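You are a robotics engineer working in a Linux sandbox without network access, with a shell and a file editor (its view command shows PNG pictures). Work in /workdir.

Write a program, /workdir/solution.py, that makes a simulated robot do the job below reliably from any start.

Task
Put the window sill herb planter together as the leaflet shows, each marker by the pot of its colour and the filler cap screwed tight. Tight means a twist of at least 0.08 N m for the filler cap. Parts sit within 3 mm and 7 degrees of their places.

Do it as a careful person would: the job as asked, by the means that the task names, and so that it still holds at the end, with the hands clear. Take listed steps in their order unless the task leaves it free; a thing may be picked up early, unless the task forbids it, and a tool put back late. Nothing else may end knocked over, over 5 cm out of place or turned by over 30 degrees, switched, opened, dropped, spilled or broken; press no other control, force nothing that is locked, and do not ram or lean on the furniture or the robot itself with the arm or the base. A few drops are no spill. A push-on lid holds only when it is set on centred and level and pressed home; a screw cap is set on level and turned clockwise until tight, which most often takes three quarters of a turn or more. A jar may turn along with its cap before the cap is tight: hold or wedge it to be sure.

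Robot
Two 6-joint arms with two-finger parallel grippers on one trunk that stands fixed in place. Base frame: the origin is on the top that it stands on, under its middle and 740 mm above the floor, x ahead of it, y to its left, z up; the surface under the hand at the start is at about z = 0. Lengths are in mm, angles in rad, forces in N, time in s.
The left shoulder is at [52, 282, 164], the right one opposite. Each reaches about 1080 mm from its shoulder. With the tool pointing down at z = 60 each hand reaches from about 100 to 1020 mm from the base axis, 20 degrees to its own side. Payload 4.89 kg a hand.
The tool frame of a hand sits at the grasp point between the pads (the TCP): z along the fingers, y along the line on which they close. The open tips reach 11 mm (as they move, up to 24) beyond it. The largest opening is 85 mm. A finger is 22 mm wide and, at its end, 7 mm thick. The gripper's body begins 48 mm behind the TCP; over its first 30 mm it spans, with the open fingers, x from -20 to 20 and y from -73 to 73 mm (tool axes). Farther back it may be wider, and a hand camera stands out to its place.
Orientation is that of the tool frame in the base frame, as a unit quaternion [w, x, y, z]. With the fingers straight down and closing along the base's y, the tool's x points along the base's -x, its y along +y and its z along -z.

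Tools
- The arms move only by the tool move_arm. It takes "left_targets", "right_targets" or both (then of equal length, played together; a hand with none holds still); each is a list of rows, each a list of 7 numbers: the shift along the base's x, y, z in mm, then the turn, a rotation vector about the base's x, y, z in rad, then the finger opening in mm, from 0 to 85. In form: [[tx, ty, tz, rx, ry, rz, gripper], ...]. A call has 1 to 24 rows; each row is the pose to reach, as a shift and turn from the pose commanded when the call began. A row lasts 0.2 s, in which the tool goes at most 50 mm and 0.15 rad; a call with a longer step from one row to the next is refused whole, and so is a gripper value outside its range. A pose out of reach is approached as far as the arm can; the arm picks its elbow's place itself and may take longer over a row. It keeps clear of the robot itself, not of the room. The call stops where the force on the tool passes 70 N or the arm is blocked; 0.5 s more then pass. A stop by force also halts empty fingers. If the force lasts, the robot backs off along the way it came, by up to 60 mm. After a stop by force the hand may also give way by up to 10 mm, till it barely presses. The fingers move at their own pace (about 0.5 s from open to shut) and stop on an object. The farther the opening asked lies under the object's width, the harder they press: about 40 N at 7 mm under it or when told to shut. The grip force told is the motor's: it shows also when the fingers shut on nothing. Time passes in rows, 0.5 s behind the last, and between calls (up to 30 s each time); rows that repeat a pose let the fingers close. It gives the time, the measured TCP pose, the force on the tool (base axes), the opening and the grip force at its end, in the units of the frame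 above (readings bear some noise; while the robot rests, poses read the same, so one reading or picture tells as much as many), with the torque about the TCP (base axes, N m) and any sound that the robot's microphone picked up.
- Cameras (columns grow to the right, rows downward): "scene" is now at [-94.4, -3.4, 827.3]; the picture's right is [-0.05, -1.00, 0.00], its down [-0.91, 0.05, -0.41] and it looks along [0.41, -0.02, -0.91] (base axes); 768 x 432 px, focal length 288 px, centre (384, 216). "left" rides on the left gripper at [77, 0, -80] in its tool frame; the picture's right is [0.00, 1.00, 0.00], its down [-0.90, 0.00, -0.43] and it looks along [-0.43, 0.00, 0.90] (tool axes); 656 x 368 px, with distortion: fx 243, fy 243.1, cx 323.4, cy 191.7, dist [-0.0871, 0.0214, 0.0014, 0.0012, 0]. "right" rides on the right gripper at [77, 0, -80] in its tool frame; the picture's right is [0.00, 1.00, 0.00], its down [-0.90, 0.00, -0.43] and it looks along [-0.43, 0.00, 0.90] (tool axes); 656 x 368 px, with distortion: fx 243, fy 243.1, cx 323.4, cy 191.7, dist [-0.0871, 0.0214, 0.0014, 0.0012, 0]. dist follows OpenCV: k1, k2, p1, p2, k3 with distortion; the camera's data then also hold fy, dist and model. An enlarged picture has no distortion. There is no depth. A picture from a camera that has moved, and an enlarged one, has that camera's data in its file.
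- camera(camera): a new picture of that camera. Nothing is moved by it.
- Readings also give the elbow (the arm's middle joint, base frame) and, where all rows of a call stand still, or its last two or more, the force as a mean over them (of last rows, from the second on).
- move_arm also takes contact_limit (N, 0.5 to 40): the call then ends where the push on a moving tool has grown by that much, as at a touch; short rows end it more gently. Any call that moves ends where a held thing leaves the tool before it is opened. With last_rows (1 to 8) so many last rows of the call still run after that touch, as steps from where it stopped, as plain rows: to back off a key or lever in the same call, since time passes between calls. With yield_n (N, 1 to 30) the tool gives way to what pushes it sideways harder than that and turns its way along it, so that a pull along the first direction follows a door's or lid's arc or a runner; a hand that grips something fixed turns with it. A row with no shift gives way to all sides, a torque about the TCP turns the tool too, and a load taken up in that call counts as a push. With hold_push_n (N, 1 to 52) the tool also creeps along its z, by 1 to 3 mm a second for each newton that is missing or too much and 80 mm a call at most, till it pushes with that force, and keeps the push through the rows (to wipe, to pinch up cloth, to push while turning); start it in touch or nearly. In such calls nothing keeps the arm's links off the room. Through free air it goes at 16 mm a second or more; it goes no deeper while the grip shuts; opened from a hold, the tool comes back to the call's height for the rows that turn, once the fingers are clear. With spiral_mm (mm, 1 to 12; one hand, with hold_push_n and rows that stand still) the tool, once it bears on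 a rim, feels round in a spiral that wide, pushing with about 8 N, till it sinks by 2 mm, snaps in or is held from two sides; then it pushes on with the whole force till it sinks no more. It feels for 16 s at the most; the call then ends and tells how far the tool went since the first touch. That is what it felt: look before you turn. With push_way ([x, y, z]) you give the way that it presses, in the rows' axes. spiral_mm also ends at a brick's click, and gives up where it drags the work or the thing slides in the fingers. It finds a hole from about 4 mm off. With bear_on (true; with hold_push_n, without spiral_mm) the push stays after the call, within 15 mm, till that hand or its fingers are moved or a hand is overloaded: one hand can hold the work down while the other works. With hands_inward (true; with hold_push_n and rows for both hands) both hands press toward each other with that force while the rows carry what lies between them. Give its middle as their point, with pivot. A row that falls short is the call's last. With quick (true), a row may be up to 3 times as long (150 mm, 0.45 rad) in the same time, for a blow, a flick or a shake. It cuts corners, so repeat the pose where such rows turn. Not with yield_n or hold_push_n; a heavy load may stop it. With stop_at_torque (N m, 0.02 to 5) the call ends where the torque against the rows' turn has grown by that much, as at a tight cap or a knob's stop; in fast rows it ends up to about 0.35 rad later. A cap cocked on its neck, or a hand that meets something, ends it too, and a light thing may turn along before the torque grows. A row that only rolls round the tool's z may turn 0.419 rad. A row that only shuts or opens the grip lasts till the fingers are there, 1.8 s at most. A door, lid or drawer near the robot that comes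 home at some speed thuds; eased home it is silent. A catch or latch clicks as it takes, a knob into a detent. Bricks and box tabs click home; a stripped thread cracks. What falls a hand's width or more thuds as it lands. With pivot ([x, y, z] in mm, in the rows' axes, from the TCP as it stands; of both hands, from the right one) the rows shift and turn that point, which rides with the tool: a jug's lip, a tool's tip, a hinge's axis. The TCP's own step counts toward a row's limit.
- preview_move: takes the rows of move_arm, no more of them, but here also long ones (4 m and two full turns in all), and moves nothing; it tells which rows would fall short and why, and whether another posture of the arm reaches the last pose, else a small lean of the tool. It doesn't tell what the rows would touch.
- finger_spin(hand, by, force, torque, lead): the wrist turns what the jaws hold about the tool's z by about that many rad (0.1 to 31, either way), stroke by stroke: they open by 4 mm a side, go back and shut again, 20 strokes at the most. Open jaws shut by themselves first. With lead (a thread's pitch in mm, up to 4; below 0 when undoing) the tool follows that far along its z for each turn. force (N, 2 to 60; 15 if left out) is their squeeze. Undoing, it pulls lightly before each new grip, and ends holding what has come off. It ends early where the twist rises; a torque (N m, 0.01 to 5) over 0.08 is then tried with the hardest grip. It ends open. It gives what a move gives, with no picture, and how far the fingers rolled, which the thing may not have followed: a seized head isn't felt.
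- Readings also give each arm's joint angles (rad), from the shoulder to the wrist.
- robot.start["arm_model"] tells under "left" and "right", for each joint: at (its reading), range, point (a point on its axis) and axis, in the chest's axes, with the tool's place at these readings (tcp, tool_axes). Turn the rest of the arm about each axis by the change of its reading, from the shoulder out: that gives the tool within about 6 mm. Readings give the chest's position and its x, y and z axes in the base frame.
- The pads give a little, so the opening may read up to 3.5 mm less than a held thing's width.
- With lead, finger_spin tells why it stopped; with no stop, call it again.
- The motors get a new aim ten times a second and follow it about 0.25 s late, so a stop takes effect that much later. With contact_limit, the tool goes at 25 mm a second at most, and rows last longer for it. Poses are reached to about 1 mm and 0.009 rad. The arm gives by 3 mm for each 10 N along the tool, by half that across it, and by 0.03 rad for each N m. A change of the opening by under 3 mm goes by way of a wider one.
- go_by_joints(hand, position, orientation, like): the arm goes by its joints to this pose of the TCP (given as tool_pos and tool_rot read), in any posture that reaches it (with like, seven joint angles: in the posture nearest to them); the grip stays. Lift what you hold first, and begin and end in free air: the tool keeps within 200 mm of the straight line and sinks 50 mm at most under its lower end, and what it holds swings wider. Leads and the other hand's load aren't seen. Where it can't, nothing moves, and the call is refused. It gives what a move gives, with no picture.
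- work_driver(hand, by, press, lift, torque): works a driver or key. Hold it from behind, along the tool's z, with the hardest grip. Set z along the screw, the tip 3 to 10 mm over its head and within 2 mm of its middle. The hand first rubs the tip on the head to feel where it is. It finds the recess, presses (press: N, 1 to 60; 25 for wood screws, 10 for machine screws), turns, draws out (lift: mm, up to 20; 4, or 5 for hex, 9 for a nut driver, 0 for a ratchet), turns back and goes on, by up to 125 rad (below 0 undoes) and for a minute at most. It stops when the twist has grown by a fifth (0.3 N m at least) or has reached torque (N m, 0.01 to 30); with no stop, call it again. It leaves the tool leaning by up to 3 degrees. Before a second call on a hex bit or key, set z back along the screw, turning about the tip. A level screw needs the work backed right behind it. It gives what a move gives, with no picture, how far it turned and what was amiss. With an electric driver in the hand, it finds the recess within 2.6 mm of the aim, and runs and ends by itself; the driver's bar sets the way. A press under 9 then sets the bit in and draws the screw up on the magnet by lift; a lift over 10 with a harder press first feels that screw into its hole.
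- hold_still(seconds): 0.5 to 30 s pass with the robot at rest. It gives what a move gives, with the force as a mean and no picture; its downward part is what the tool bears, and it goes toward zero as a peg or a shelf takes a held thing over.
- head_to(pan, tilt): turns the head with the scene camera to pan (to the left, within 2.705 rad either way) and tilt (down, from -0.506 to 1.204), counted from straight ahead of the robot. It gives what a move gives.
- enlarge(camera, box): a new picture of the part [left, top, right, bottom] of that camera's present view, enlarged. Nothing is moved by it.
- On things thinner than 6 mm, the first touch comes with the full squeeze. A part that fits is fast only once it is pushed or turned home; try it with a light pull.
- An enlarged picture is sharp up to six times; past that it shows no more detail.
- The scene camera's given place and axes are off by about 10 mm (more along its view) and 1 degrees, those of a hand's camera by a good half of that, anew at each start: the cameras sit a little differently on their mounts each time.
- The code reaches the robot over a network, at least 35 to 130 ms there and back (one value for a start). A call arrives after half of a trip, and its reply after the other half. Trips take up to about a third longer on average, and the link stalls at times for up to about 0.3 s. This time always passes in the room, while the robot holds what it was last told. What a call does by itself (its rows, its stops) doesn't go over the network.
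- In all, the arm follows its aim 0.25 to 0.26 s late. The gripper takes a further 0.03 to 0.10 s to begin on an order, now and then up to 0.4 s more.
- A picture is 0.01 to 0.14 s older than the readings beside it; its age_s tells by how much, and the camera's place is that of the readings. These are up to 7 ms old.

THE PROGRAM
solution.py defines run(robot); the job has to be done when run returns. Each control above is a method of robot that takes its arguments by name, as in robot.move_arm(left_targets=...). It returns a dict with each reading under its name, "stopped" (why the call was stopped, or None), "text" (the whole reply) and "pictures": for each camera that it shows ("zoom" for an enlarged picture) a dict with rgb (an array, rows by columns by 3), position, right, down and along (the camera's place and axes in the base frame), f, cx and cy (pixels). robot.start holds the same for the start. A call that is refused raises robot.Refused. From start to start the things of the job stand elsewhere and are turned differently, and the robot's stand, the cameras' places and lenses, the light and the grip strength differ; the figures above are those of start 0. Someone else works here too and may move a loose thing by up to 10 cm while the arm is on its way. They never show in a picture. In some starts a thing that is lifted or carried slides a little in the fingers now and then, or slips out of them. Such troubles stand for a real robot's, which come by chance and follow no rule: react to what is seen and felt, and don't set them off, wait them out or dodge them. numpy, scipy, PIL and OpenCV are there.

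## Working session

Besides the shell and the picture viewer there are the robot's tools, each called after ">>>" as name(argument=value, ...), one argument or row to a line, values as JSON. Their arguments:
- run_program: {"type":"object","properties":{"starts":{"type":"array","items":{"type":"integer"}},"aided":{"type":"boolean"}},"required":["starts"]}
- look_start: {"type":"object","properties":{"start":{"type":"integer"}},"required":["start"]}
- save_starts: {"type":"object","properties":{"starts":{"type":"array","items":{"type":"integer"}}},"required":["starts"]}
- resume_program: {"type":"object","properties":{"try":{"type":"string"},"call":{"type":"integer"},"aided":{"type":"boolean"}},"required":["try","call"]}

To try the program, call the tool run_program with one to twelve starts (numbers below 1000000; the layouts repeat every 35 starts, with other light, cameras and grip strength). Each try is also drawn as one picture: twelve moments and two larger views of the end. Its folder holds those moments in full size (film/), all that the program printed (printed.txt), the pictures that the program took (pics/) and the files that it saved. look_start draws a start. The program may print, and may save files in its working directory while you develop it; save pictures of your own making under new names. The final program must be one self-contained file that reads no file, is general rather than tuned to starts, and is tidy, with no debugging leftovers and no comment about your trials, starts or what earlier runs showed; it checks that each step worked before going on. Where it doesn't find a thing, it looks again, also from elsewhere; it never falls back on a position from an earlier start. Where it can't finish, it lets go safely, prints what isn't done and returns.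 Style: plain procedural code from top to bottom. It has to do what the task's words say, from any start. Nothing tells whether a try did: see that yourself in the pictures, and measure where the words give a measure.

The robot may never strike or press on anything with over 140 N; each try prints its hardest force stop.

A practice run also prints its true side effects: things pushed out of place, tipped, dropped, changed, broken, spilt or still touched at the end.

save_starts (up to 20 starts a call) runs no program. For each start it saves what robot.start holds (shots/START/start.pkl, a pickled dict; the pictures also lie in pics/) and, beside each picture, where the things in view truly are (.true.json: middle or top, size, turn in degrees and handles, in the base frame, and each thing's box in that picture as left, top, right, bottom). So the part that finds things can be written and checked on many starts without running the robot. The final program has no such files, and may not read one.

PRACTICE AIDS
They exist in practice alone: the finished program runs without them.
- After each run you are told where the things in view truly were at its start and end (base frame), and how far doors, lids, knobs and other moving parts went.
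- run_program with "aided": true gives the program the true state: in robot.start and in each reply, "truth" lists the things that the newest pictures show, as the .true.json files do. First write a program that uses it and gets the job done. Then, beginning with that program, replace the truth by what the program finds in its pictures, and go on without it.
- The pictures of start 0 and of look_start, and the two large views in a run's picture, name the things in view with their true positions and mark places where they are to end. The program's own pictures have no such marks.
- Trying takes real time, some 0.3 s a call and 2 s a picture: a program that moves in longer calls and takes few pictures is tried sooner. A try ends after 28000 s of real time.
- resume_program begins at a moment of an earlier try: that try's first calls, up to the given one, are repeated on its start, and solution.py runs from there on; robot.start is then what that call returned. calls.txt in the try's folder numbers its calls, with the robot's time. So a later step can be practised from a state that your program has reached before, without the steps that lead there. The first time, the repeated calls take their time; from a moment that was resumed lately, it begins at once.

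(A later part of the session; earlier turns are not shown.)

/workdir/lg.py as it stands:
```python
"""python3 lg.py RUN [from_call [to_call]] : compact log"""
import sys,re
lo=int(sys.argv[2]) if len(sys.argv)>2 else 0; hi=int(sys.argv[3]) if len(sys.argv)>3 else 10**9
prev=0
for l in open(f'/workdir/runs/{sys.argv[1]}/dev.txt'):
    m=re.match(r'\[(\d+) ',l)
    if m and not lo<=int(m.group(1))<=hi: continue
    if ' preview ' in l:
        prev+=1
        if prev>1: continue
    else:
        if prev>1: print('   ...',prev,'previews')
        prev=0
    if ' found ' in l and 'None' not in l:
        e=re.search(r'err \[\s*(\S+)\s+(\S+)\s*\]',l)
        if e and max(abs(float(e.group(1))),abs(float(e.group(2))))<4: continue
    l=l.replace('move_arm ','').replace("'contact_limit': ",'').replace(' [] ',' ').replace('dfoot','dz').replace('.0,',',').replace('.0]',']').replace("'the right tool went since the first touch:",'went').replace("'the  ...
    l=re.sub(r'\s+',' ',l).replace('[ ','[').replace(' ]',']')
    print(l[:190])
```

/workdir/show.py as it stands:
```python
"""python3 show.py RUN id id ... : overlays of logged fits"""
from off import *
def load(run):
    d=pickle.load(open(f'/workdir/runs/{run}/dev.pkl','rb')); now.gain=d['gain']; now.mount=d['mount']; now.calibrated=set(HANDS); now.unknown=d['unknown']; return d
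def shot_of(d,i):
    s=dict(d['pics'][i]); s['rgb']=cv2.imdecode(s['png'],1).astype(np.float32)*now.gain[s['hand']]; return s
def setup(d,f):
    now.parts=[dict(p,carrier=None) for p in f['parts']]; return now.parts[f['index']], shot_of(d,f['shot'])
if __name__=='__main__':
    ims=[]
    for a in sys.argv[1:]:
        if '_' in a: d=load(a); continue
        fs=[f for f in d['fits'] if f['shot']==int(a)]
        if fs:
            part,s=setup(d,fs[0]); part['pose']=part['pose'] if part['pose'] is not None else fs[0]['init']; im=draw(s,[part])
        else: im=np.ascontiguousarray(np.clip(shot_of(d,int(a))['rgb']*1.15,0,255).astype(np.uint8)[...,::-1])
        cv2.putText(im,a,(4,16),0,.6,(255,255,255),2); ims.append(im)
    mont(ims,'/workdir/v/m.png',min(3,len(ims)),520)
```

>>> run_program(
  starts=[15,16,1,17,19,39,35,40],
  aided=true,
)

```text
start 15: the program ran to its end; ended at 540 s after 438 calls; force stops 0; side effects: none; picture: runs/020_start15/film.png
truly, at the start (base frame, mm): planter trough middle [401.0, -26.0, 33.0], turned -78.0 degrees; planter lid middle [222.0, -37.0, 13.0], turned 80.0 degrees; wick cup middle [222.0, 238.0, 30.0], turned 172.0 degrees; basil pot middle [448.0, 436.0, 51.0], turned 34.0 degrees; basil marker middle [353.0, -301.0, 30.0], turned -116.0 degrees; wick cup middle [163.0, 352.0, 30.0], turned 76.0 degrees; sage pot middle [330.0, 210.0, 51.0], turned -46.0 degrees; sage marker middle [329.0, -350.0, 30.0], turned -116.0 degrees; wick cup middle [444.0, 282.0, 30.0], turned -100.0 degrees; chives pot middle [528.0, 242.0, 54.0], turned 157.0 degrees; chives marker middle [377.0, -251.0, 30.0], turned -116.0 degrees; gauge tube middle [422.0, -296.0, 49.0], turned -116.0 degrees; float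 stick middle [391.0, -359.0, 56.0], turned -116.0 degrees; parts holder middle [380.0, -314.0, 14.0], turned -116.0 degrees; leaflet middle [616.0, -35.0, 133.0], turned -91.0 degrees; door panel middle [296.0, 497.0, 74.0], turned -90.0 degrees
truly, at the end (base frame, mm): planter trough middle [401.0, -27.0, 33.0], turned -78.0 degrees; planter lid middle [401.0, -26.0, 72.0], turned -78.0 degrees; wick cup middle [420.0, -70.0, 57.0], turned 54.0 degrees; basil pot middle [389.0, 79.0, 87.0], turned -1.0 degrees; basil marker middle [346.0, 71.0, 74.0], turned -78.0 degrees; wick cup middle [389.0, 79.0, 57.0], turned 165.0 degrees; sage pot middle [405.0, 5.0, 87.0], turned -69.0 degrees; sage marker middle [361.0, -4.0, 74.0], turned -78.0 degrees; wick cup middle [404.0, 6.0, 57.0], turned -129.0 degrees; chives pot middle [421.0, -70.0, 90.0], turned 131.0 degrees; chives marker middle [377.0, -78.0, 74.0], turned -78.0 degrees; gauge tube middle [449.0, -132.0, 60.0], turned -124.0 degrees; float stick middle [449.0, -132.0, 72.0], turned -85.0 degrees; filler cap middle [406.0, -141.0, 80.0], turned -69.0 degrees; door panel middle [296.0, 497.0, 74.0], turned -90.0 degrees; name plate middle [221.0, 497.0, 33.0], turned -90.0 degrees
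The planter is put together.

start 16: the program ran to its end; ended at 148 s after 128 calls; force stops 0; side effects: none; picture: runs/020_start16/film.png
truly, at the start (base frame, mm): planter trough middle [249.0, -97.0, 33.0], turned 1.0 degrees; planter lid middle [142.0, 198.0, 13.0], turned 101.0 degrees; wick cup middle [530.0, 265.0, 30.0], turned 158.0 degrees; basil pot middle [390.0, 425.0, 51.0], turned 23.0 degrees; basil marker middle [354.0, -283.0, 30.0], turned -80.0 degrees; wick cup middle [370.0, 308.0, 30.0], turned 20.0 degrees; sage pot middle [460.0, 110.0, 51.0], turned -58.0 degrees; sage marker middle [363.0, -337.0, 30.0], turned -80.0 degrees; wick cup middle [333.0, 84.0, 30.0], turned -40.0 degrees; chives pot middle [361.0, 184.0, 54.0], turned -47.0 degrees; chives marker middle [345.0, -228.0, 30.0], turned -80.0 degrees; gauge tube middle [407.0, -238.0, 49.0], turned -80.0 degrees; float stick middle [419.0, -307.0, 56.0], turned -80.0 degrees; filler cap middle [228.0, -212.0, 8.0], turned 113.0 degrees; leaflet middle [628.0, -21.0, 133.0], turned -91.0 degrees; door panel middle [296.0, 497.0, 74.0], turned -90.0 degrees
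truly, at the end (base frame, mm): planter trough middle [254.0, -100.0, 33.0], turned 1.0 degrees; planter lid middle [254.0, -99.0, 72.0], turned 1.0 degrees; wick cup middle [530.0, 265.0, 30.0], turned 158.0 degrees; basil pot middle [390.0, 425.0, 51.0], turned 23.0 degrees; basil marker middle [354.0, -283.0, 30.0], turned -80.0 degrees; wick cup middle [370.0, 308.0, 30.0], turned 20.0 degrees; sage pot middle [460.0, 110.0, 51.0], turned -58.0 degrees; sage marker middle [363.0, -337.0, 30.0], turned -80.0 degrees; wick cup middle [333.0, 84.0, 30.0], turned -40.0 degrees; chives pot middle [361.0, 184.0, 54.0], turned -47.0 degrees; chives marker middle [345.0, -228.0, 30.0], turned -80.0 degrees; gauge tube middle [407.0, -238.0, 49.0], turned -80.0 degrees; float stick middle [419.0, -307.0, 56.0], turned -80.0 degrees; filler cap middle [367.0, -115.0, 86.0], turned 122.0 degrees; door panel middle [296.0, 497.0, 74.0], turned -90.0 degrees; name plate middle [221.0, 497.0, 33.0], turned -90.0 degrees
cap: the left arm finds no way
cap: the left arm finds no way
cap: the left arm finds no way
cap: the left arm finds no way
cap: the left arm finds no way
cap: the left arm finds no way
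Not done: screw cap
Not done: install the tube
Not done: install the stick
Not done: install the cup
Not done: install the cup
Not done: install the cup
Not done: install the basil pot
Not done: install the sage pot
Not done: install the chives pot
Not done: install the chives marker
Not done: install the sage marker
Not done: install the basil marker

start 1: the program ran to its end; ended at 533 s after 434 calls; force stops 0; side effects: none; picture: runs/020_start1/film.png
truly, at the start (base frame, mm): planter trough middle [337.0, -22.0, 33.0], turned -87.0 degrees; planter lid middle [182.0, -15.0, 13.0], turned 94.0 degrees; wick cup middle [275.0, 194.0, 30.0], turned 102.0 degrees; basil pot middle [342.0, 440.0, 51.0], turned -132.0 degrees; basil marker middle [250.0, -283.0, 30.0], turned -89.0 degrees; wick cup middle [-13.0, 90.0, 30.0], turned -5.0 degrees; sage pot middle [379.0, 200.0, 51.0], turned -168.0 degrees; sage marker middle [251.0, -338.0, 30.0], turned -89.0 degrees; wick cup middle [307.0, 317.0, 30.0], turned -5.0 degrees; chives pot middle [400.0, 306.0, 54.0], turned -87.0 degrees; chives marker middle [249.0, -228.0, 30.0], turned -89.0 degrees; gauge tube middle [310.0, -247.0, 49.0], turned -89.0 degrees; float stick middle [310.0, -317.0, 56.0], turned -89.0 degrees; filler cap middle [74.0, -239.0, 8.0], turned -47.0 degrees; leaflet middle [455.0, 722.0, 133.0], turned -90.0 degrees; parts holder middle [280.0, -283.0, 14.0], turned -89.0 degrees
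truly, at the end (base frame, mm): planter trough middle [337.0, -22.0, 33.0], turned -87.0 degrees; planter lid middle [337.0, -21.0, 72.0], turned -87.0 degrees; wick cup middle [341.0, 85.0, 57.0], turned 93.0 degrees; basil pot middle [341.0, 86.0, 87.0], turned -165.0 degrees; basil marker middle [297.0, 83.0, 74.0], turned -87.0 degrees; wick cup middle [345.0, 9.0, 57.0], turned 27.0 degrees; sage pot middle [345.0, 9.0, 87.0], turned -175.0 degrees; sage marker middle [301.0, 7.0, 74.0], turned -87.0 degrees; wick cup middle [350.0, -66.0, 57.0], turned -38.0 degrees; chives pot middle [351.0, -66.0, 90.0], turned -125.0 degrees; chives marker middle [305.0, -69.0, 74.0], turned -87.0 degrees; gauge tube middle [369.0, -132.0, 60.0], turned -120.0 degrees; float stick middle [369.0, -132.0, 72.0], turned -79.0 degrees; filler cap middle [325.0, -135.0, 80.0], turned -86.0 degrees; door panel middle [246.0, 497.0, 74.0], turned -90.0 degrees; leaflet middle [455.0, 722.0, 133.0], turned -90.0 degrees
The planter is put together.

start 17: the program ran to its end; ended at 522 s after 410 calls; force stops 0; side effects: none; picture: runs/020_start17/film.png
truly, at the start (base frame, mm): planter trough middle [383.0, 36.0, 33.0], turned -86.0 degrees; planter lid middle [209.0, 41.0, 13.0], turned 97.0 degrees; wick cup middle [89.0, 143.0, 30.0], turned 156.0 degrees; basil pot middle [499.0, 369.0, 51.0], turned 52.0 degrees; basil marker middle [462.0, -274.0, 30.0], turned -91.0 degrees; sage pot middle [399.0, 235.0, 51.0], turned 102.0 degrees; sage marker middle [462.0, -329.0, 30.0], turned -91.0 degrees; wick cup middle [569.0, 453.0, 30.0], turned -106.0 degrees; chives pot middle [417.0, 339.0, 54.0], turned 17.0 degrees; chives marker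 middle [463.0, -219.0, 30.0], turned -91.0 degrees; gauge tube middle [522.0, -240.0, 49.0], turned -91.0 degrees; float stick middle [522.0, -310.0, 56.0], turned -91.0 degrees; filler cap middle [351.0, -175.0, 8.0], turned -34.0 degrees; leaflet middle [616.0, 102.0, 133.0], turned -88.0 degrees; parts holder middle [492.0, -275.0, 14.0], turned -91.0 degrees; leaflet middle [505.0, 772.0, 133.0], turned -90.0 degrees
truly, at the end (base frame, mm): planter trough middle [383.0, 35.0, 33.0], turned -86.0 degrees; planter lid middle [383.0, 35.0, 72.0], turned -86.0 degrees; wick cup middle [396.0, -11.0, 57.0], turned -177.0 degrees; basil pot middle [386.0, 141.0, 87.0], turned 81.0 degrees; basil marker middle [342.0, 138.0, 74.0], turned -86.0 degrees; wick cup middle [386.0, 141.0, 57.0], turned 109.0 degrees; sage pot middle [391.0, 65.0, 87.0], turned 133.0 degrees; sage marker middle [347.0, 63.0, 74.0], turned -86.0 degrees; wick cup middle [391.0, 66.0, 57.0], turned -118.0 degrees; chives pot middle [396.0, -10.0, 90.0], turned -26.0 degrees; chives marker middle [352.0, -14.0, 74.0], turned -86.0 degrees; gauge tube middle [416.0, -76.0, 60.0], turned -123.0 degrees; float stick middle [415.0, -76.0, 72.0], turned -77.0 degrees; filler cap middle [372.0, -79.0, 80.0], turned -85.0 degrees; door panel middle [296.0, 547.0, 74.0], turned -90.0 degrees; name plate middle [221.0, 547.0, 33.0], turned -90.0 degrees
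The planter is put together.

start 19: the program ran to its end; ended at 573 s after 440 calls; force stops 0; side effects: none; picture: runs/020_start19/film.png
truly, at the start (base frame, mm): planter trough middle [409.0, -68.0, 33.0], turned -91.0 degrees; planter lid middle [268.0, -73.0, 13.0], turned 93.0 degrees; wick cup middle [138.0, 127.0, 30.0], turned -121.0 degrees; basil pot middle [269.0, 303.0, 51.0], turned 119.0 degrees; basil marker middle [348.0, -359.0, 30.0], turned -63.0 degrees; wick cup middle [138.0, -40.0, 30.0], turned 12.0 degrees; sage pot middle [293.0, 127.0, 51.0], turned 34.0 degrees; sage marker middle [374.0, -408.0, 30.0], turned -63.0 degrees; wick cup middle [481.0, 397.0, 30.0], turned 128.0 degrees; chives pot middle [522.0, 156.0, 54.0], turned -152.0 degrees; chives marker middle [323.0, -310.0, 30.0], turned -63.0 degrees; gauge tube middle [385.0, -300.0, 49.0], turned -63.0 degrees; float stick middle [418.0, -363.0, 56.0], turned -63.0 degrees; filler cap middle [182.0, -337.0, 8.0], turned -165.0 degrees; leaflet middle [578.0, -134.0, 133.0], turned -90.0 degrees; door panel middle [296.0, 447.0, 74.0], turned -90.0 degrees
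truly, at the end (base frame, mm): planter trough middle [409.0, -69.0, 33.0], turned -91.0 degrees; planter lid middle [409.0, -69.0, 72.0], turned -91.0 degrees; wick cup middle [422.0, 37.0, 57.0], turned -122.0 degrees; basil pot middle [421.0, 37.0, 87.0], turned 32.0 degrees; basil marker middle [378.0, 37.0, 74.0], turned -91.0 degrees; wick cup middle [418.0, -115.0, 57.0], turned 10.0 degrees; sage pot middle [420.0, -40.0, 87.0], turned 25.0 degrees; sage marker middle [376.0, -38.0, 74.0], turned -91.0 degrees; wick cup middle [420.0, -39.0, 57.0], turned 42.0 degrees; chives pot middle [417.0, -115.0, 90.0], turned 177.0 degrees; chives marker middle [374.0, -114.0, 74.0], turned -91.0 degrees; gauge tube middle [432.0, -183.0, 60.0], turned -59.0 degrees; float stick middle [431.0, -183.0, 72.0], turned -59.0 degrees; filler cap middle [388.0, -182.0, 80.0], turned 103.0 degrees; door panel middle [296.0, 447.0, 74.0], turned -90.0 degrees; name plate middle [221.0, 447.0, 33.0], turned -90.0 degrees
The planter is put together.

start 39: the program ran to its end; ended at 521 s after 403 calls; force stops 0; side effects: none; picture: runs/020_start39/film.png
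truly, at the start (base frame, mm): planter trough middle [403.0, -9.0, 33.0], turned -92.0 degrees; planter lid middle [231.0, -1.0, 13.0], turned 89.0 degrees; wick cup middle [435.0, 428.0, 30.0], turned -89.0 degrees; basil pot middle [392.0, 355.0, 51.0], turned -158.0 degrees; basil marker middle [387.0, -298.0, 30.0], turned -104.0 degrees; wick cup middle [214.0, 205.0, 30.0], turned 109.0 degrees; sage pot middle [350.0, 210.0, 51.0], turned -11.0 degrees; sage marker middle [373.0, -351.0, 30.0], turned -104.0 degrees; wick cup middle [449.0, 270.0, 30.0], turned 135.0 degrees; chives pot middle [284.0, 302.0, 54.0], turned -64.0 degrees; chives marker middle [401.0, -245.0, 30.0], turned -104.0 degrees; gauge tube middle [454.0, -279.0, 49.0], turned -104.0 degrees; float stick middle [436.0, -347.0, 56.0], turned -104.0 degrees; filler cap middle [263.0, -199.0, 8.0], turned -23.0 degrees; leaflet middle [631.0, -47.0, 133.0], turned -90.0 degrees; door panel middle [296.0, 497.0, 74.0], turned -90.0 degrees
truly, at the end (base frame, mm): planter trough middle [404.0, -10.0, 33.0], turned -92.0 degrees; planter lid middle [403.0, -9.0, 72.0], turned -92.0 degrees; wick cup middle [415.0, 21.0, 57.0], turned -171.0 degrees; basil pot middle [417.0, 95.0, 87.0], turned -164.0 degrees; basil marker middle [373.0, 98.0, 74.0], turned -92.0 degrees; wick cup middle [417.0, 96.0, 57.0], turned 89.0 degrees; sage pot middle [415.0, 20.0, 87.0], turned -25.0 degrees; sage marker middle [371.0, 23.0, 74.0], turned -92.0 degrees; wick cup middle [412.0, -55.0, 57.0], turned 108.0 degrees; chives pot middle [412.0, -54.0, 90.0], turned -111.0 degrees; chives marker middle [368.0, -53.0, 74.0], turned -92.0 degrees; gauge tube middle [426.0, -122.0, 60.0], turned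 -126.0 degrees; float stick middle [426.0, -122.0, 72.0], turned -103.0 degrees; filler cap middle [382.0, -121.0, 80.0], turned -40.0 degrees; door panel middle [296.0, 497.0, 74.0], turned -90.0 degrees; name plate middle [221.0, 497.0, 33.0], turned -90.0 degrees
The planter is put together.

start 35: the program ran to its end; ended at 510 s after 400 calls; force stops 0; side effects: none; picture: runs/020_start35/film.png
truly, at the start (base frame, mm): planter trough middle [387.0, -38.0, 33.0], turned -89.0 degrees; planter lid middle [219.0, 8.0, 13.0], turned 86.0 degrees; wick cup middle [161.0, 225.0, 30.0], turned -105.0 degrees; basil pot middle [525.0, 325.0, 51.0], turned 157.0 degrees; basil marker middle [412.0, -309.0, 30.0], turned -92.0 degrees; wick cup middle [339.0, 291.0, 30.0], turned -142.0 degrees; sage pot middle [414.0, 193.0, 51.0], turned -56.0 degrees; sage marker middle [411.0, -364.0, 30.0], turned -92.0 degrees; wick cup middle [62.0, 230.0, 30.0], turned 79.0 degrees; chives pot middle [335.0, 189.0, 54.0], turned -5.0 degrees; chives marker middle [414.0, -254.0, 30.0], turned -92.0 degrees; gauge tube middle [473.0, -276.0, 49.0], turned -92.0 degrees; float stick middle [471.0, -346.0, 56.0], turned -92.0 degrees; filler cap middle [202.0, -221.0, 8.0], turned -102.0 degrees; leaflet middle [585.0, 21.0, 133.0], turned -88.0 degrees; parts holder middle [442.0, -310.0, 14.0], turned -92.0 degrees
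truly, at the end (base frame, mm): planter trough middle [387.0, -39.0, 33.0], turned -89.0 degrees; planter lid middle [387.0, -39.0, 72.0], turned -88.0 degrees; wick cup middle [396.0, -8.0, 57.0], turned 141.0 degrees; basil pot middle [394.0, 67.0, 87.0], turned 155.0 degrees; basil marker middle [350.0, 66.0, 74.0], turned -89.0 degrees; wick cup middle [398.0, -84.0, 57.0], turned -175.0 degrees; sage pot middle [396.0, -7.0, 87.0], turned -78.0 degrees; sage marker middle [352.0, -10.0, 74.0], turned -89.0 degrees; wick cup middle [394.0, 68.0, 57.0], turned -134.0 degrees; chives pot middle [398.0, -85.0, 90.0], turned -24.0 degrees; chives marker middle [354.0, -86.0, 74.0], turned -88.0 degrees; gauge tube middle [417.0, -151.0, 60.0], turned -125.0 degrees; float stick middle [417.0, -151.0, 72.0], turned -85.0 degrees; filler cap middle [372.0, -152.0, 80.0], turned -125.0 degrees; door panel middle [296.0, 497.0, 74.0], turned -90.0 degrees; panel holder middle [261.0, 497.0, 14.0], turned -90.0 degrees
The planter is put together.

start 40: the program ran to its end; ended at 606 s after 431 calls; force stops 0; side effects: none; picture: runs/020_start40/film.png
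truly, at the start (base frame, mm): planter trough middle [423.0, -14.0, 33.0], turned -88.0 degrees; planter lid middle [128.0, -96.0, 13.0], turned 96.0 degrees; wick cup middle [108.0, 235.0, 30.0], turned 126.0 degrees; basil pot middle [251.0, 324.0, 51.0], turned 14.0 degrees; basil marker middle [331.0, -350.0, 30.0], turned -68.0 degrees; wick cup middle [188.0, 132.0, 30.0], turned 104.0 degrees; sage pot middle [421.0, 246.0, 51.0], turned -35.0 degrees; sage marker middle [352.0, -401.0, 30.0], turned -68.0 degrees; wick cup middle [435.0, 423.0, 30.0], turned -104.0 degrees; chives pot middle [327.0, 338.0, 54.0], turned 110.0 degrees; chives marker middle [310.0, -300.0, 30.0], turned -68.0 degrees; gauge tube middle [374.0, -295.0, 49.0], turned -68.0 degrees; float stick middle [400.0, -360.0, 56.0], turned -68.0 degrees; filler cap middle [230.0, -252.0, 8.0], turned 73.0 degrees; leaflet middle [619.0, -61.0, 133.0], turned -87.0 degrees; leaflet middle [505.0, 722.0, 133.0], turned -90.0 degrees
truly, at the end (base frame, mm): planter trough middle [423.0, -14.0, 33.0], turned -89.0 degrees; planter lid middle [424.0, -14.0, 72.0], turned -89.0 degrees; wick cup middle [432.0, 93.0, 57.0], turned -78.0 degrees; basil pot middle [431.0, 93.0, 87.0], turned 88.0 degrees; basil marker middle [387.0, 91.0, 74.0], turned -88.0 degrees; wick cup middle [433.0, 17.0, 57.0], turned 79.0 degrees; sage pot middle [433.0, 17.0, 87.0], turned -68.0 degrees; sage marker middle [389.0, 15.0, 74.0], turned -89.0 degrees; wick cup middle [435.0, -60.0, 57.0], turned -128.0 degrees; chives pot middle [435.0, -60.0, 90.0], turned 62.0 degrees; chives marker middle [391.0, -61.0, 74.0], turned -89.0 degrees; gauge tube middle [453.0, -126.0, 60.0], turned -42.0 degrees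; float stick middle [453.0, -126.0, 72.0], turned -46.0 degrees; filler cap middle [408.0, -127.0, 80.0], turned 151.0 degrees; door panel middle [296.0, 497.0, 74.0], turned -90.0 degrees; panel holder middle [261.0, 497.0, 14.0], turned -90.0 degrees
cup: the cup is no longer where it was seen
The planter is put together.
```

```bash
cd /workdir; python3 an.py 020 | cut -c1-190; grep -h finger_spin runs/020_start1[57]/dev.txt | cut -c1-600; cat an.py
```

```text
== 020_start1
lid      [15 29s] found lid err [-2.5 -6.9] dz -0.0 dyaw 0.0 tilt 0.0/0 true [182, -15, 13] 
sage mar    ... 27 previews
basil ma [327 518s] r {spiral} [297.3 83.3 98.7] w 33.9 [went [0.3, -0.7, -17.1]'
== 020_start15
lid      [15 29s] found lid err [-3.6 4.8] dz -0.0 dyaw 0.2 tilt 0.0/0 true [222, -37, 13] 
cap         ... 3 previews
cup         ... 21 previews
== 020_start16
lid      [15 28s] found lid err [-5.3 -0.1] dz -0.0 dyaw 0.4 tilt 0.0/0 true [142, 198, 13] 
lid      [44 97s] hold lid [0.2, 0.27, 0.29, 0.26, 0.17] w 30.4 moved [0. 0. 0.] err [3.4 0.3] dz 78.5 dyaw -0.4 tilt 0.1/21 true [245, -71, 171] # 14 
lid      [51 103s] hold lid [0.97] w 30.7 moved [0.7 -2.2 -5.8] err [0.8 -1.8] dz 1.9 dyaw 0.2 tilt 9.4/9 true [249, -75, 188] # 16 
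lid      [52 103s] look l trough OK [1] moved [5. -3.5 0.] err [0.4 -2.2] dz -0.0 dyaw 0.3 tilt 0.0/0 true [254, -100, 33] # 17 
cap         ... 3 previews
cap      [83 145s] SAY cap: the left arm finds no way 
cap         ... 3 previews
cap      [83 145s] SAY cap: the left arm finds no way 
cap         ... 3 previews
cap      [83 145s] SAY cap: the left arm finds no way 
cap         ... 3 previews
cap      [83 145s] SAY cap: the left arm finds no way 
cap         ... 3 previews
cap      [83 145s] SAY cap: the left arm finds no way 
cap         ... 3 previews
cap      [83 145s] SAY cap: the left arm finds no way 
cap      [85 148s] SAY Not done: screw cap 
cap      [85 148s] SAY Not done: install the tube 
cap      [85 148s] SAY Not done: install the stick 
cap      [85 148s] SAY Not done: install the cup 
cap      [85 148s] SAY Not done: install the basil pot 
cap      [85 148s] SAY Not done: install the sage pot 
cap      [85 148s] SAY Not done: install the chives pot 
cap      [85 148s] SAY Not done: install the chives marker 
cap      [85 148s] SAY Not done: install the sage marker 
cap      [85 148s] SAY Not done: install the basil marker 
== 020_start17
lid      [15 28s] found lid err [-0.3 9.7] dz -0.0 dyaw -0.2 tilt 0.0/0 true [209, 41, 13] 
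chives m [282 459s] hold chives marker [0.88] w 34.2 moved [0.3 0.8 -3.1] err [-0.1 0.9] dz -0.3 dyaw 0.3 tilt 0.8/1 true [354, -14, 122] # 77 
== 020_start19
lid      [15 29s] found lid err [-6.1 6.3] dz -0.0 dyaw 1.0 tilt 0.0/0 true [268, -73, 13] 
cap      [61 111s] hold cap [0.74] w 32.2 moved [-0.3 -0.8 3.3] err [-0.6 -0.1] dz 3.2 tilt 1.1/0 true [390, -182, 124] # 19 
cap      [69 118s] r {spiral} [390.6 -185.5 105.] w 32.2 [went [-3.2, 1.1, -0.6]'
basil ma [361 555s] r {spiral} [378. 37. 98.1] w 34.1 [went [1.6, -3, 0.1]'
== 020_start35
lid      [15 28s] found lid err [0.8 5.1] dz -0.0 dyaw 0.4 tilt 0.0/0 true [219, 8, 13] 
== 020_start39
lid      [15 29s] found lid err [5.6 -7.8] dz -0.0 dyaw 0.3 tilt 0.0/0 true [231, -1, 13] 
lid      [29 54s] found cap err [0.4 4.] dz -0.0 tilt 0.0/0 true [263, -199, 8] 
cup      [159 298s] look l cup OK [0.82] moved [0.4 1.9 -0.] err [0.5 2.3] dz -0.0 tilt 0.0/0 true [435, 428, 30] # 45 
chives m [286 461s] r {spiral} [368.9 -53.1 99.3] w 34.0 [went [-0.9, 0.6, -17.3]'
== 020_start40
lid      [15 30s] found lid err [15.5 10.] dz -0.0 dyaw 0.6 tilt 0.0/0 true [128, -96, 13] 
cup      [142 301s] look l cup OK [0.89] moved [0.2 -0.5 -0.] err [-2.3 -0.2] dz -0.0 tilt 0.0/0 true [435, 423, 30] # 45 
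cup      [184 358s] look l cup FAIL [0] moved [0. 0. 0.] err [62.4 -24.] dz -0.0 tilt 0.0/0 true [44, 260, 30] # 58 
cup      [184 358s] SAY cup: the cup is no longer where it was seen 
basil po [232 448s] hold basil pot [0.74] w 45.4 moved [-0.5 1.2 -3.9] err [-1.5 0.4] dz -3.4 tilt 0.3/0 true [430, 93, 171] # 73 
chives m [299 542s] r {spiral} [391. -60.7 98.1] w 34.0 [went [0.9, 0, 0.1]'
[89 145s]     finger_spin r {'hand': 'right', 'by': 9, 'force': 20, 'torque': 0.15, 'lead': 3} [ 407.  -140.8  100.1] w 47.7 F [-0.1, -0.2, 0.1] ['fingers rolled: 9.006', 'strokes: 5'] 
[90 183s]     finger_spin r {'hand': 'right', 'by': 9, 'force': 20, 'torque': 0.15, 'lead': 3} [ 406.5 -141.5   98.9] w 47.9 F [-0.2, -0.5, 0.0] ['fingers rolled: 3.456', 'strokes: 4', 'stopped: the twist at the wrist rose to the torque asked for'] 
[92 149s]     finger_spin r {'hand': 'right', 'by': 9, 'force': 20, 'torque': 0.15, 'lead': 3} [372.3 -78.3 100.8] w 47.8 F [0.0, -0.7, -0.1] ['fingers rolled: 9.006', 'strokes: 5'] 
[93 188s]     finger_spin r {'hand': 'right', 'by': 9, 'force': 20, 'torque': 0.15, 'lead': 3} [373.1 -78.5 100.4] w 47.6 F [-0.4, -1.0, 0.3] ['fingers rolled: 3.56', 'strokes: 4', 'stopped: the twist at the wrist rose to the torque asked for'] 
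"""python3 an.py PREFIX : anomalies"""
import sys,re,glob,subprocess
import numpy as np
for d in sorted(glob.glob(f'/workdir/runs/{sys.argv[1]}*'),key=lambda s:int(s.split('start')[-1])):
    run=d.split('/')[-1]; print('==',run); cur=''; last=''
    for l in subprocess.run(['python3','/workdir/lg.py',run],capture_output=True,text=True).stdout.split('\n'):
        show=False
        if 'INSTALL' in l: cur=l.split('INSTALL')[1].strip()
        if any(k in l for k in('SAY','spiral','REFUSED','Traceback','Error','FAIL','previews','thud','sound',' found ','left the')): show=True
        m=re.search(r'(look \w|hold) .*?\[([\d., ]*)\].*moved \[(.*?)\]',l)
        if m:
            q=max([float(x) for x in m.group(2).split(',') if x.strip()] or [1]); mv=np.array([float(x) for x in m.group(3).split()])
            e=re.search(r'err \[(.*?)\] dz (\S+)',l); ev=np.array([float(x) for x in e.group(1).split()]+[float(e.group(2))*.6]) if e else np.zeros(3)
            t=re.search(r'tilt (\S+)/(\d+)',l)
            if q<.62 or abs(mv).max()>(3 if 'hold' in l else 4.5) or abs(ev).max()>2.2 or (t and (float(t.group(1))>3 or int(t.group(2))>3)): show=True
        if 'put together' in l: show=False
        if show:
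            l=re.sub(r' F \[.*?\]','',l); l=re.sub(r", 'stopped in row.*",'',l)
            key=l.split('] ',1)[-1]
            if key!=last: print(f'{cur[:8]:8}',l[:170])
            last=key
```

```bash
cd /workdir; python3 lg.py 020_start16 29 64 | cut -c1-200; python3 show.py 020_start16 14 15 16 17
```

```text
[29 54s] mount right 0.73 [-1. 0.4 -0.] [-6.5 4.7 -0.6] lid [142.5 198.7] 101.37 
[30 71s] plan lid [142.9 197.3 13.] left (-68, 10, -3) yaw 0 lean 0 
[33 77s] look l lid OK [0.89] moved [0. 0.7 0.] err [1. -0.1] dz -0.0 dyaw 0.5 tilt 0.0/0 true [142, 198, 13] # 12 
[35 78s] look l lid OK [0.79] moved [0.1 -0.1 -0.] err [1.1 -0.2] dz -0.0 dyaw 0.5 tilt 0.0/0 true [142, 198, 13] # 13 
[37 79s] l {5} [147.7 129.6 26.7] w 62.5 F [0.1, -0.8, 0.5] 
[40 85s] gripped 30.4 41.8 
[44 97s] hold lid [0.2, 0.27, 0.29, 0.26, 0.17] w 30.4 moved [0. 0. 0.] err [3.4 0.3] dz 78.5 dyaw -0.4 tilt 0.1/21 true [245, -71, 171] # 14 
[45 97s] look l trough OK [0.92] moved [0.2 -2.7 -0.] err [0.4 -1.7] dz -0.0 dyaw -0.1 tilt 0.0/0 true [249, -97, 33] # 15 
[45 97s] goal [181.2 -90.1 84.2] yaw 91 
[48 100s] l {4} [182.2 -90.6 105.4] w 30.7 F [-0.8, 1.5, -0.9] TOUCH 
[51 103s] hold lid [0.97] w 30.7 moved [0.7 -2.2 -5.8] err [0.8 -1.8] dz 1.9 dyaw 0.2 tilt 9.4/9 true [249, -75, 188] # 16 
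[52 103s] look l trough OK [1] moved [5. -3.5 0.] err [0.4 -2.2] dz -0.0 dyaw 0.3 tilt 0.0/0 true [254, -100, 33] # 17 
[52 103s] goal [184.2 -89.9 81.8] yaw 91 
[55 106s] l {4} [184.9 -88.6 93.] w 30.7 F [-0.6, 0.3, -0.8] 
[56 107s] l {4} [184.5 -88.1 89.2] w 30.7 F [-0.5, 0, -0.8] TOUCH 
[57 108s] l {9} [184.7 -88.9 83.1] w 30.7 F [-0.1, -0.4, 0.6] TOUCH 
[61 114s] look l lid OK [0.94] moved [-0.5 0.4 1.3] err [0.4 -2.1] dz 1.0 dyaw 0.0 tilt 0.3/0 true [254, -99, 72] # 18 
[61 114s] INSTALL cap 
[62 119s] plan cap [228.6 -215.1 0.] right (0, 0, 10) yaw 66 lean 0 
[64 122s] look r cap OK [0.81] moved [-0.1 3.1 0.] err [0.5 0.] dz -0.0 tilt 0.0/0 true [228, -212, 8] # 19 
```

View /workdir/v/m.png

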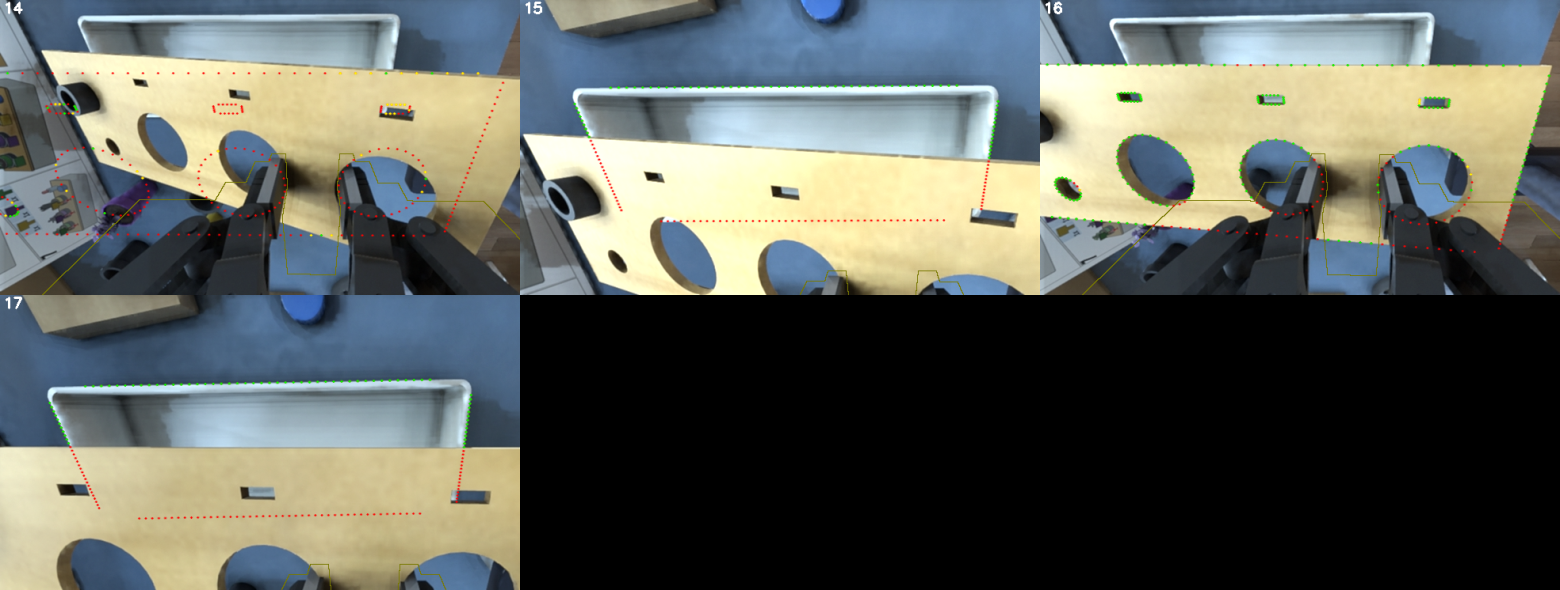

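```bash
cd /workdir; grep -h "hold cap" runs/01[78]*/dev.txt runs/020*/dev.txt | cut -c1-150; python3 show.py 020_start19 19 018_start15 19 020_start35 19
```

```text
[57 105s]   hold cap [0.82] w 31.5 moved [-0.   0.   1.3] err [-0.2 -0.3] dfoot 0.6 tilt 1.5/0 true [373.0, -152.0, 126.0] # 19
[60 109s]   hold cap [0.79] w 31.9 moved [-0.1  0.1 -0.5] err [-0.8 -0.2] dfoot -0.5 tilt 0.1/0 true [326.0, -134.0, 124.0] # 19
[66 119s]   hold cap [0.92] w 30.3 moved [-0.2  0.2  2.1] err [0.9 0.5] dfoot -0.2 tilt 1.5/0 true [368.0, -74.0, 127.0] # 19
[61 105s]   hold cap [0.84] w 30.9 moved [-0.2  0.5  0.9] err [0.1 0.3] dfoot 0.5 tilt 1.3/1 true [406.0, -127.0, 125.0] # 19
[60 109s]   hold cap [0.86] w 30.4 moved [ 0.1 -0.4  0.1] err [-1.2  0.4] dfoot -0.8 tilt 1.8/0 true [385.0, -66.0, 125.0] # 19
[63 116s]   hold cap [0.9] w 31.4 moved [-0.1 -0.1  0.9] err [-0.1 -0.4] dfoot 1.2 tilt 1.0/1 true [364.0, -44.0, 125.0] # 19
[55 98s]   hold cap [0.84] w 32.0 moved [-0.3 -0.4  0.1] err [-1.2 -0.7] dfoot -0.8 tilt 1.9/1 true [372.0, -127.0, 124.0] # 19
[56 102s]   hold cap [0.92] w 32.0 moved [-0.2 -0.7  0. ] err [-0.8 -1.2] dfoot -0.7 tilt 1.5/0 true [366.0, -137.0, 124.0] # 19
[61 104s]   hold cap [0.89] w 30.5 moved [ 0.1 -0.7  1.3] err [-0.3 -1.1] dfoot 1.0 tilt 1.1/0 true [374.0, -147.0, 125.0] # 19
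[60 104s]   hold cap [0.78] w 31.1 moved [-0.6 -0.5 -0.1] err [-0.9 -0.1] dfoot -0.3 tilt 2.0/0 true [351.0, -175.0, 126.0] # 19
[65 120s]   hold cap [0.77] w 31.4 moved [-0.3  0.  -0.4] err [0.3 0.1] dfoot 0.1 tilt 0.9/0 true [369.0, -99.0, 122.0] # 19
[62 102s]   hold cap [0.93] w 31.7 moved [-0.3 -0.1  0.7] err [ 0.2 -0.2] dfoot -0.2 tilt 2.2/0 true [311.0, -112.0, 124.0] # 19
[104 203s]   hold cap [0.94] w 31.7 moved [-0.2 -0.1  0.4] err [-0.  -0.6] dfoot 0.1 tilt 1.4/0 true [407.0, -148.0, 124.0] # 36
[58 104s]   hold cap [0.79] w 31.5 moved [-0.5 -0.4  3.6] err [-0.5 -0.3] dfoot 3.1 tilt 2.8/0 true [408.0, -141.0, 124.0] # 19
[67 112s]   hold cap [0.84] w 31.5 moved [ 0.4 -0.3 -1.4] err [-0.3 -0.3] dfoot 2.9 tilt 1.3/3 true [406.0, -140.0, 121.0] # 21
[55 98s]   hold cap [0.89] w 31.4 moved [-0.3  0.8  0.5] err [-0.2  0.7] dfoot 0.6 tilt 0.8/0 true [367.0, -189.0, 124.0] # 19
[62 112s]   hold cap [0.79] w 30.7 moved [-0.  -0.5  0.4] err [-0.4 -0.9] dfoot -0.4 tilt 1.5/0 true [326.0, -134.0, 126.0] # 19
[61 111s]   hold cap [0.76] w 32.0 moved [-0.7 -0.5  2.5] err [-0.3 -0.1] dfoot 2.2 tilt 0.2/0 true [407.0, -143.0, 126.0] # 19
[73 132s]   hold cap [0.85] w 31.5 moved [ 0.6  0.1 -1.4] err [0.7 1.1] dfoot -2.2 tilt 2.1/1 true [369.0, -118.0, 125.0] # 21
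[66 120s]   hold cap [0.89] w 31.8 moved [-0.4  0.7 -0.1] err [0.5 0.9] dfoot -0.5 tilt 1.8/0 true [372.0, -76.0, 126.0] # 19
[61 111s]   hold cap [0.74] w 32.2 moved [-0.3 -0.8  3.3] err [-0.6 -0.1] dfoot 3.2 tilt 1.1/0 true [390.0, -182.0, 124.0] # 19
[63 109s]   hold cap [0.91] w 31.9 moved [-0.2 -0.2  0.5] err [-0.5 -0.8] dfoot -0.4 tilt 1.4/0 true [371.0, -151.0, 125.0] # 19
[61 108s]   hold cap [0.71] w 30.6 moved [-0.3 -0.5  0.4] err [-0.2 -0.7] dfoot 0.7 tilt 1.6/1 true [381.0, -120.0, 125.0] # 19
[72 145s]   hold cap [0.88] w 31.1 moved [-0.2 -0.6 -0.5] err [ 0.6 -1. ] dfoot -1.1 tilt 1.5/1 true [407.0, -128.0, 124.0] # 25
```

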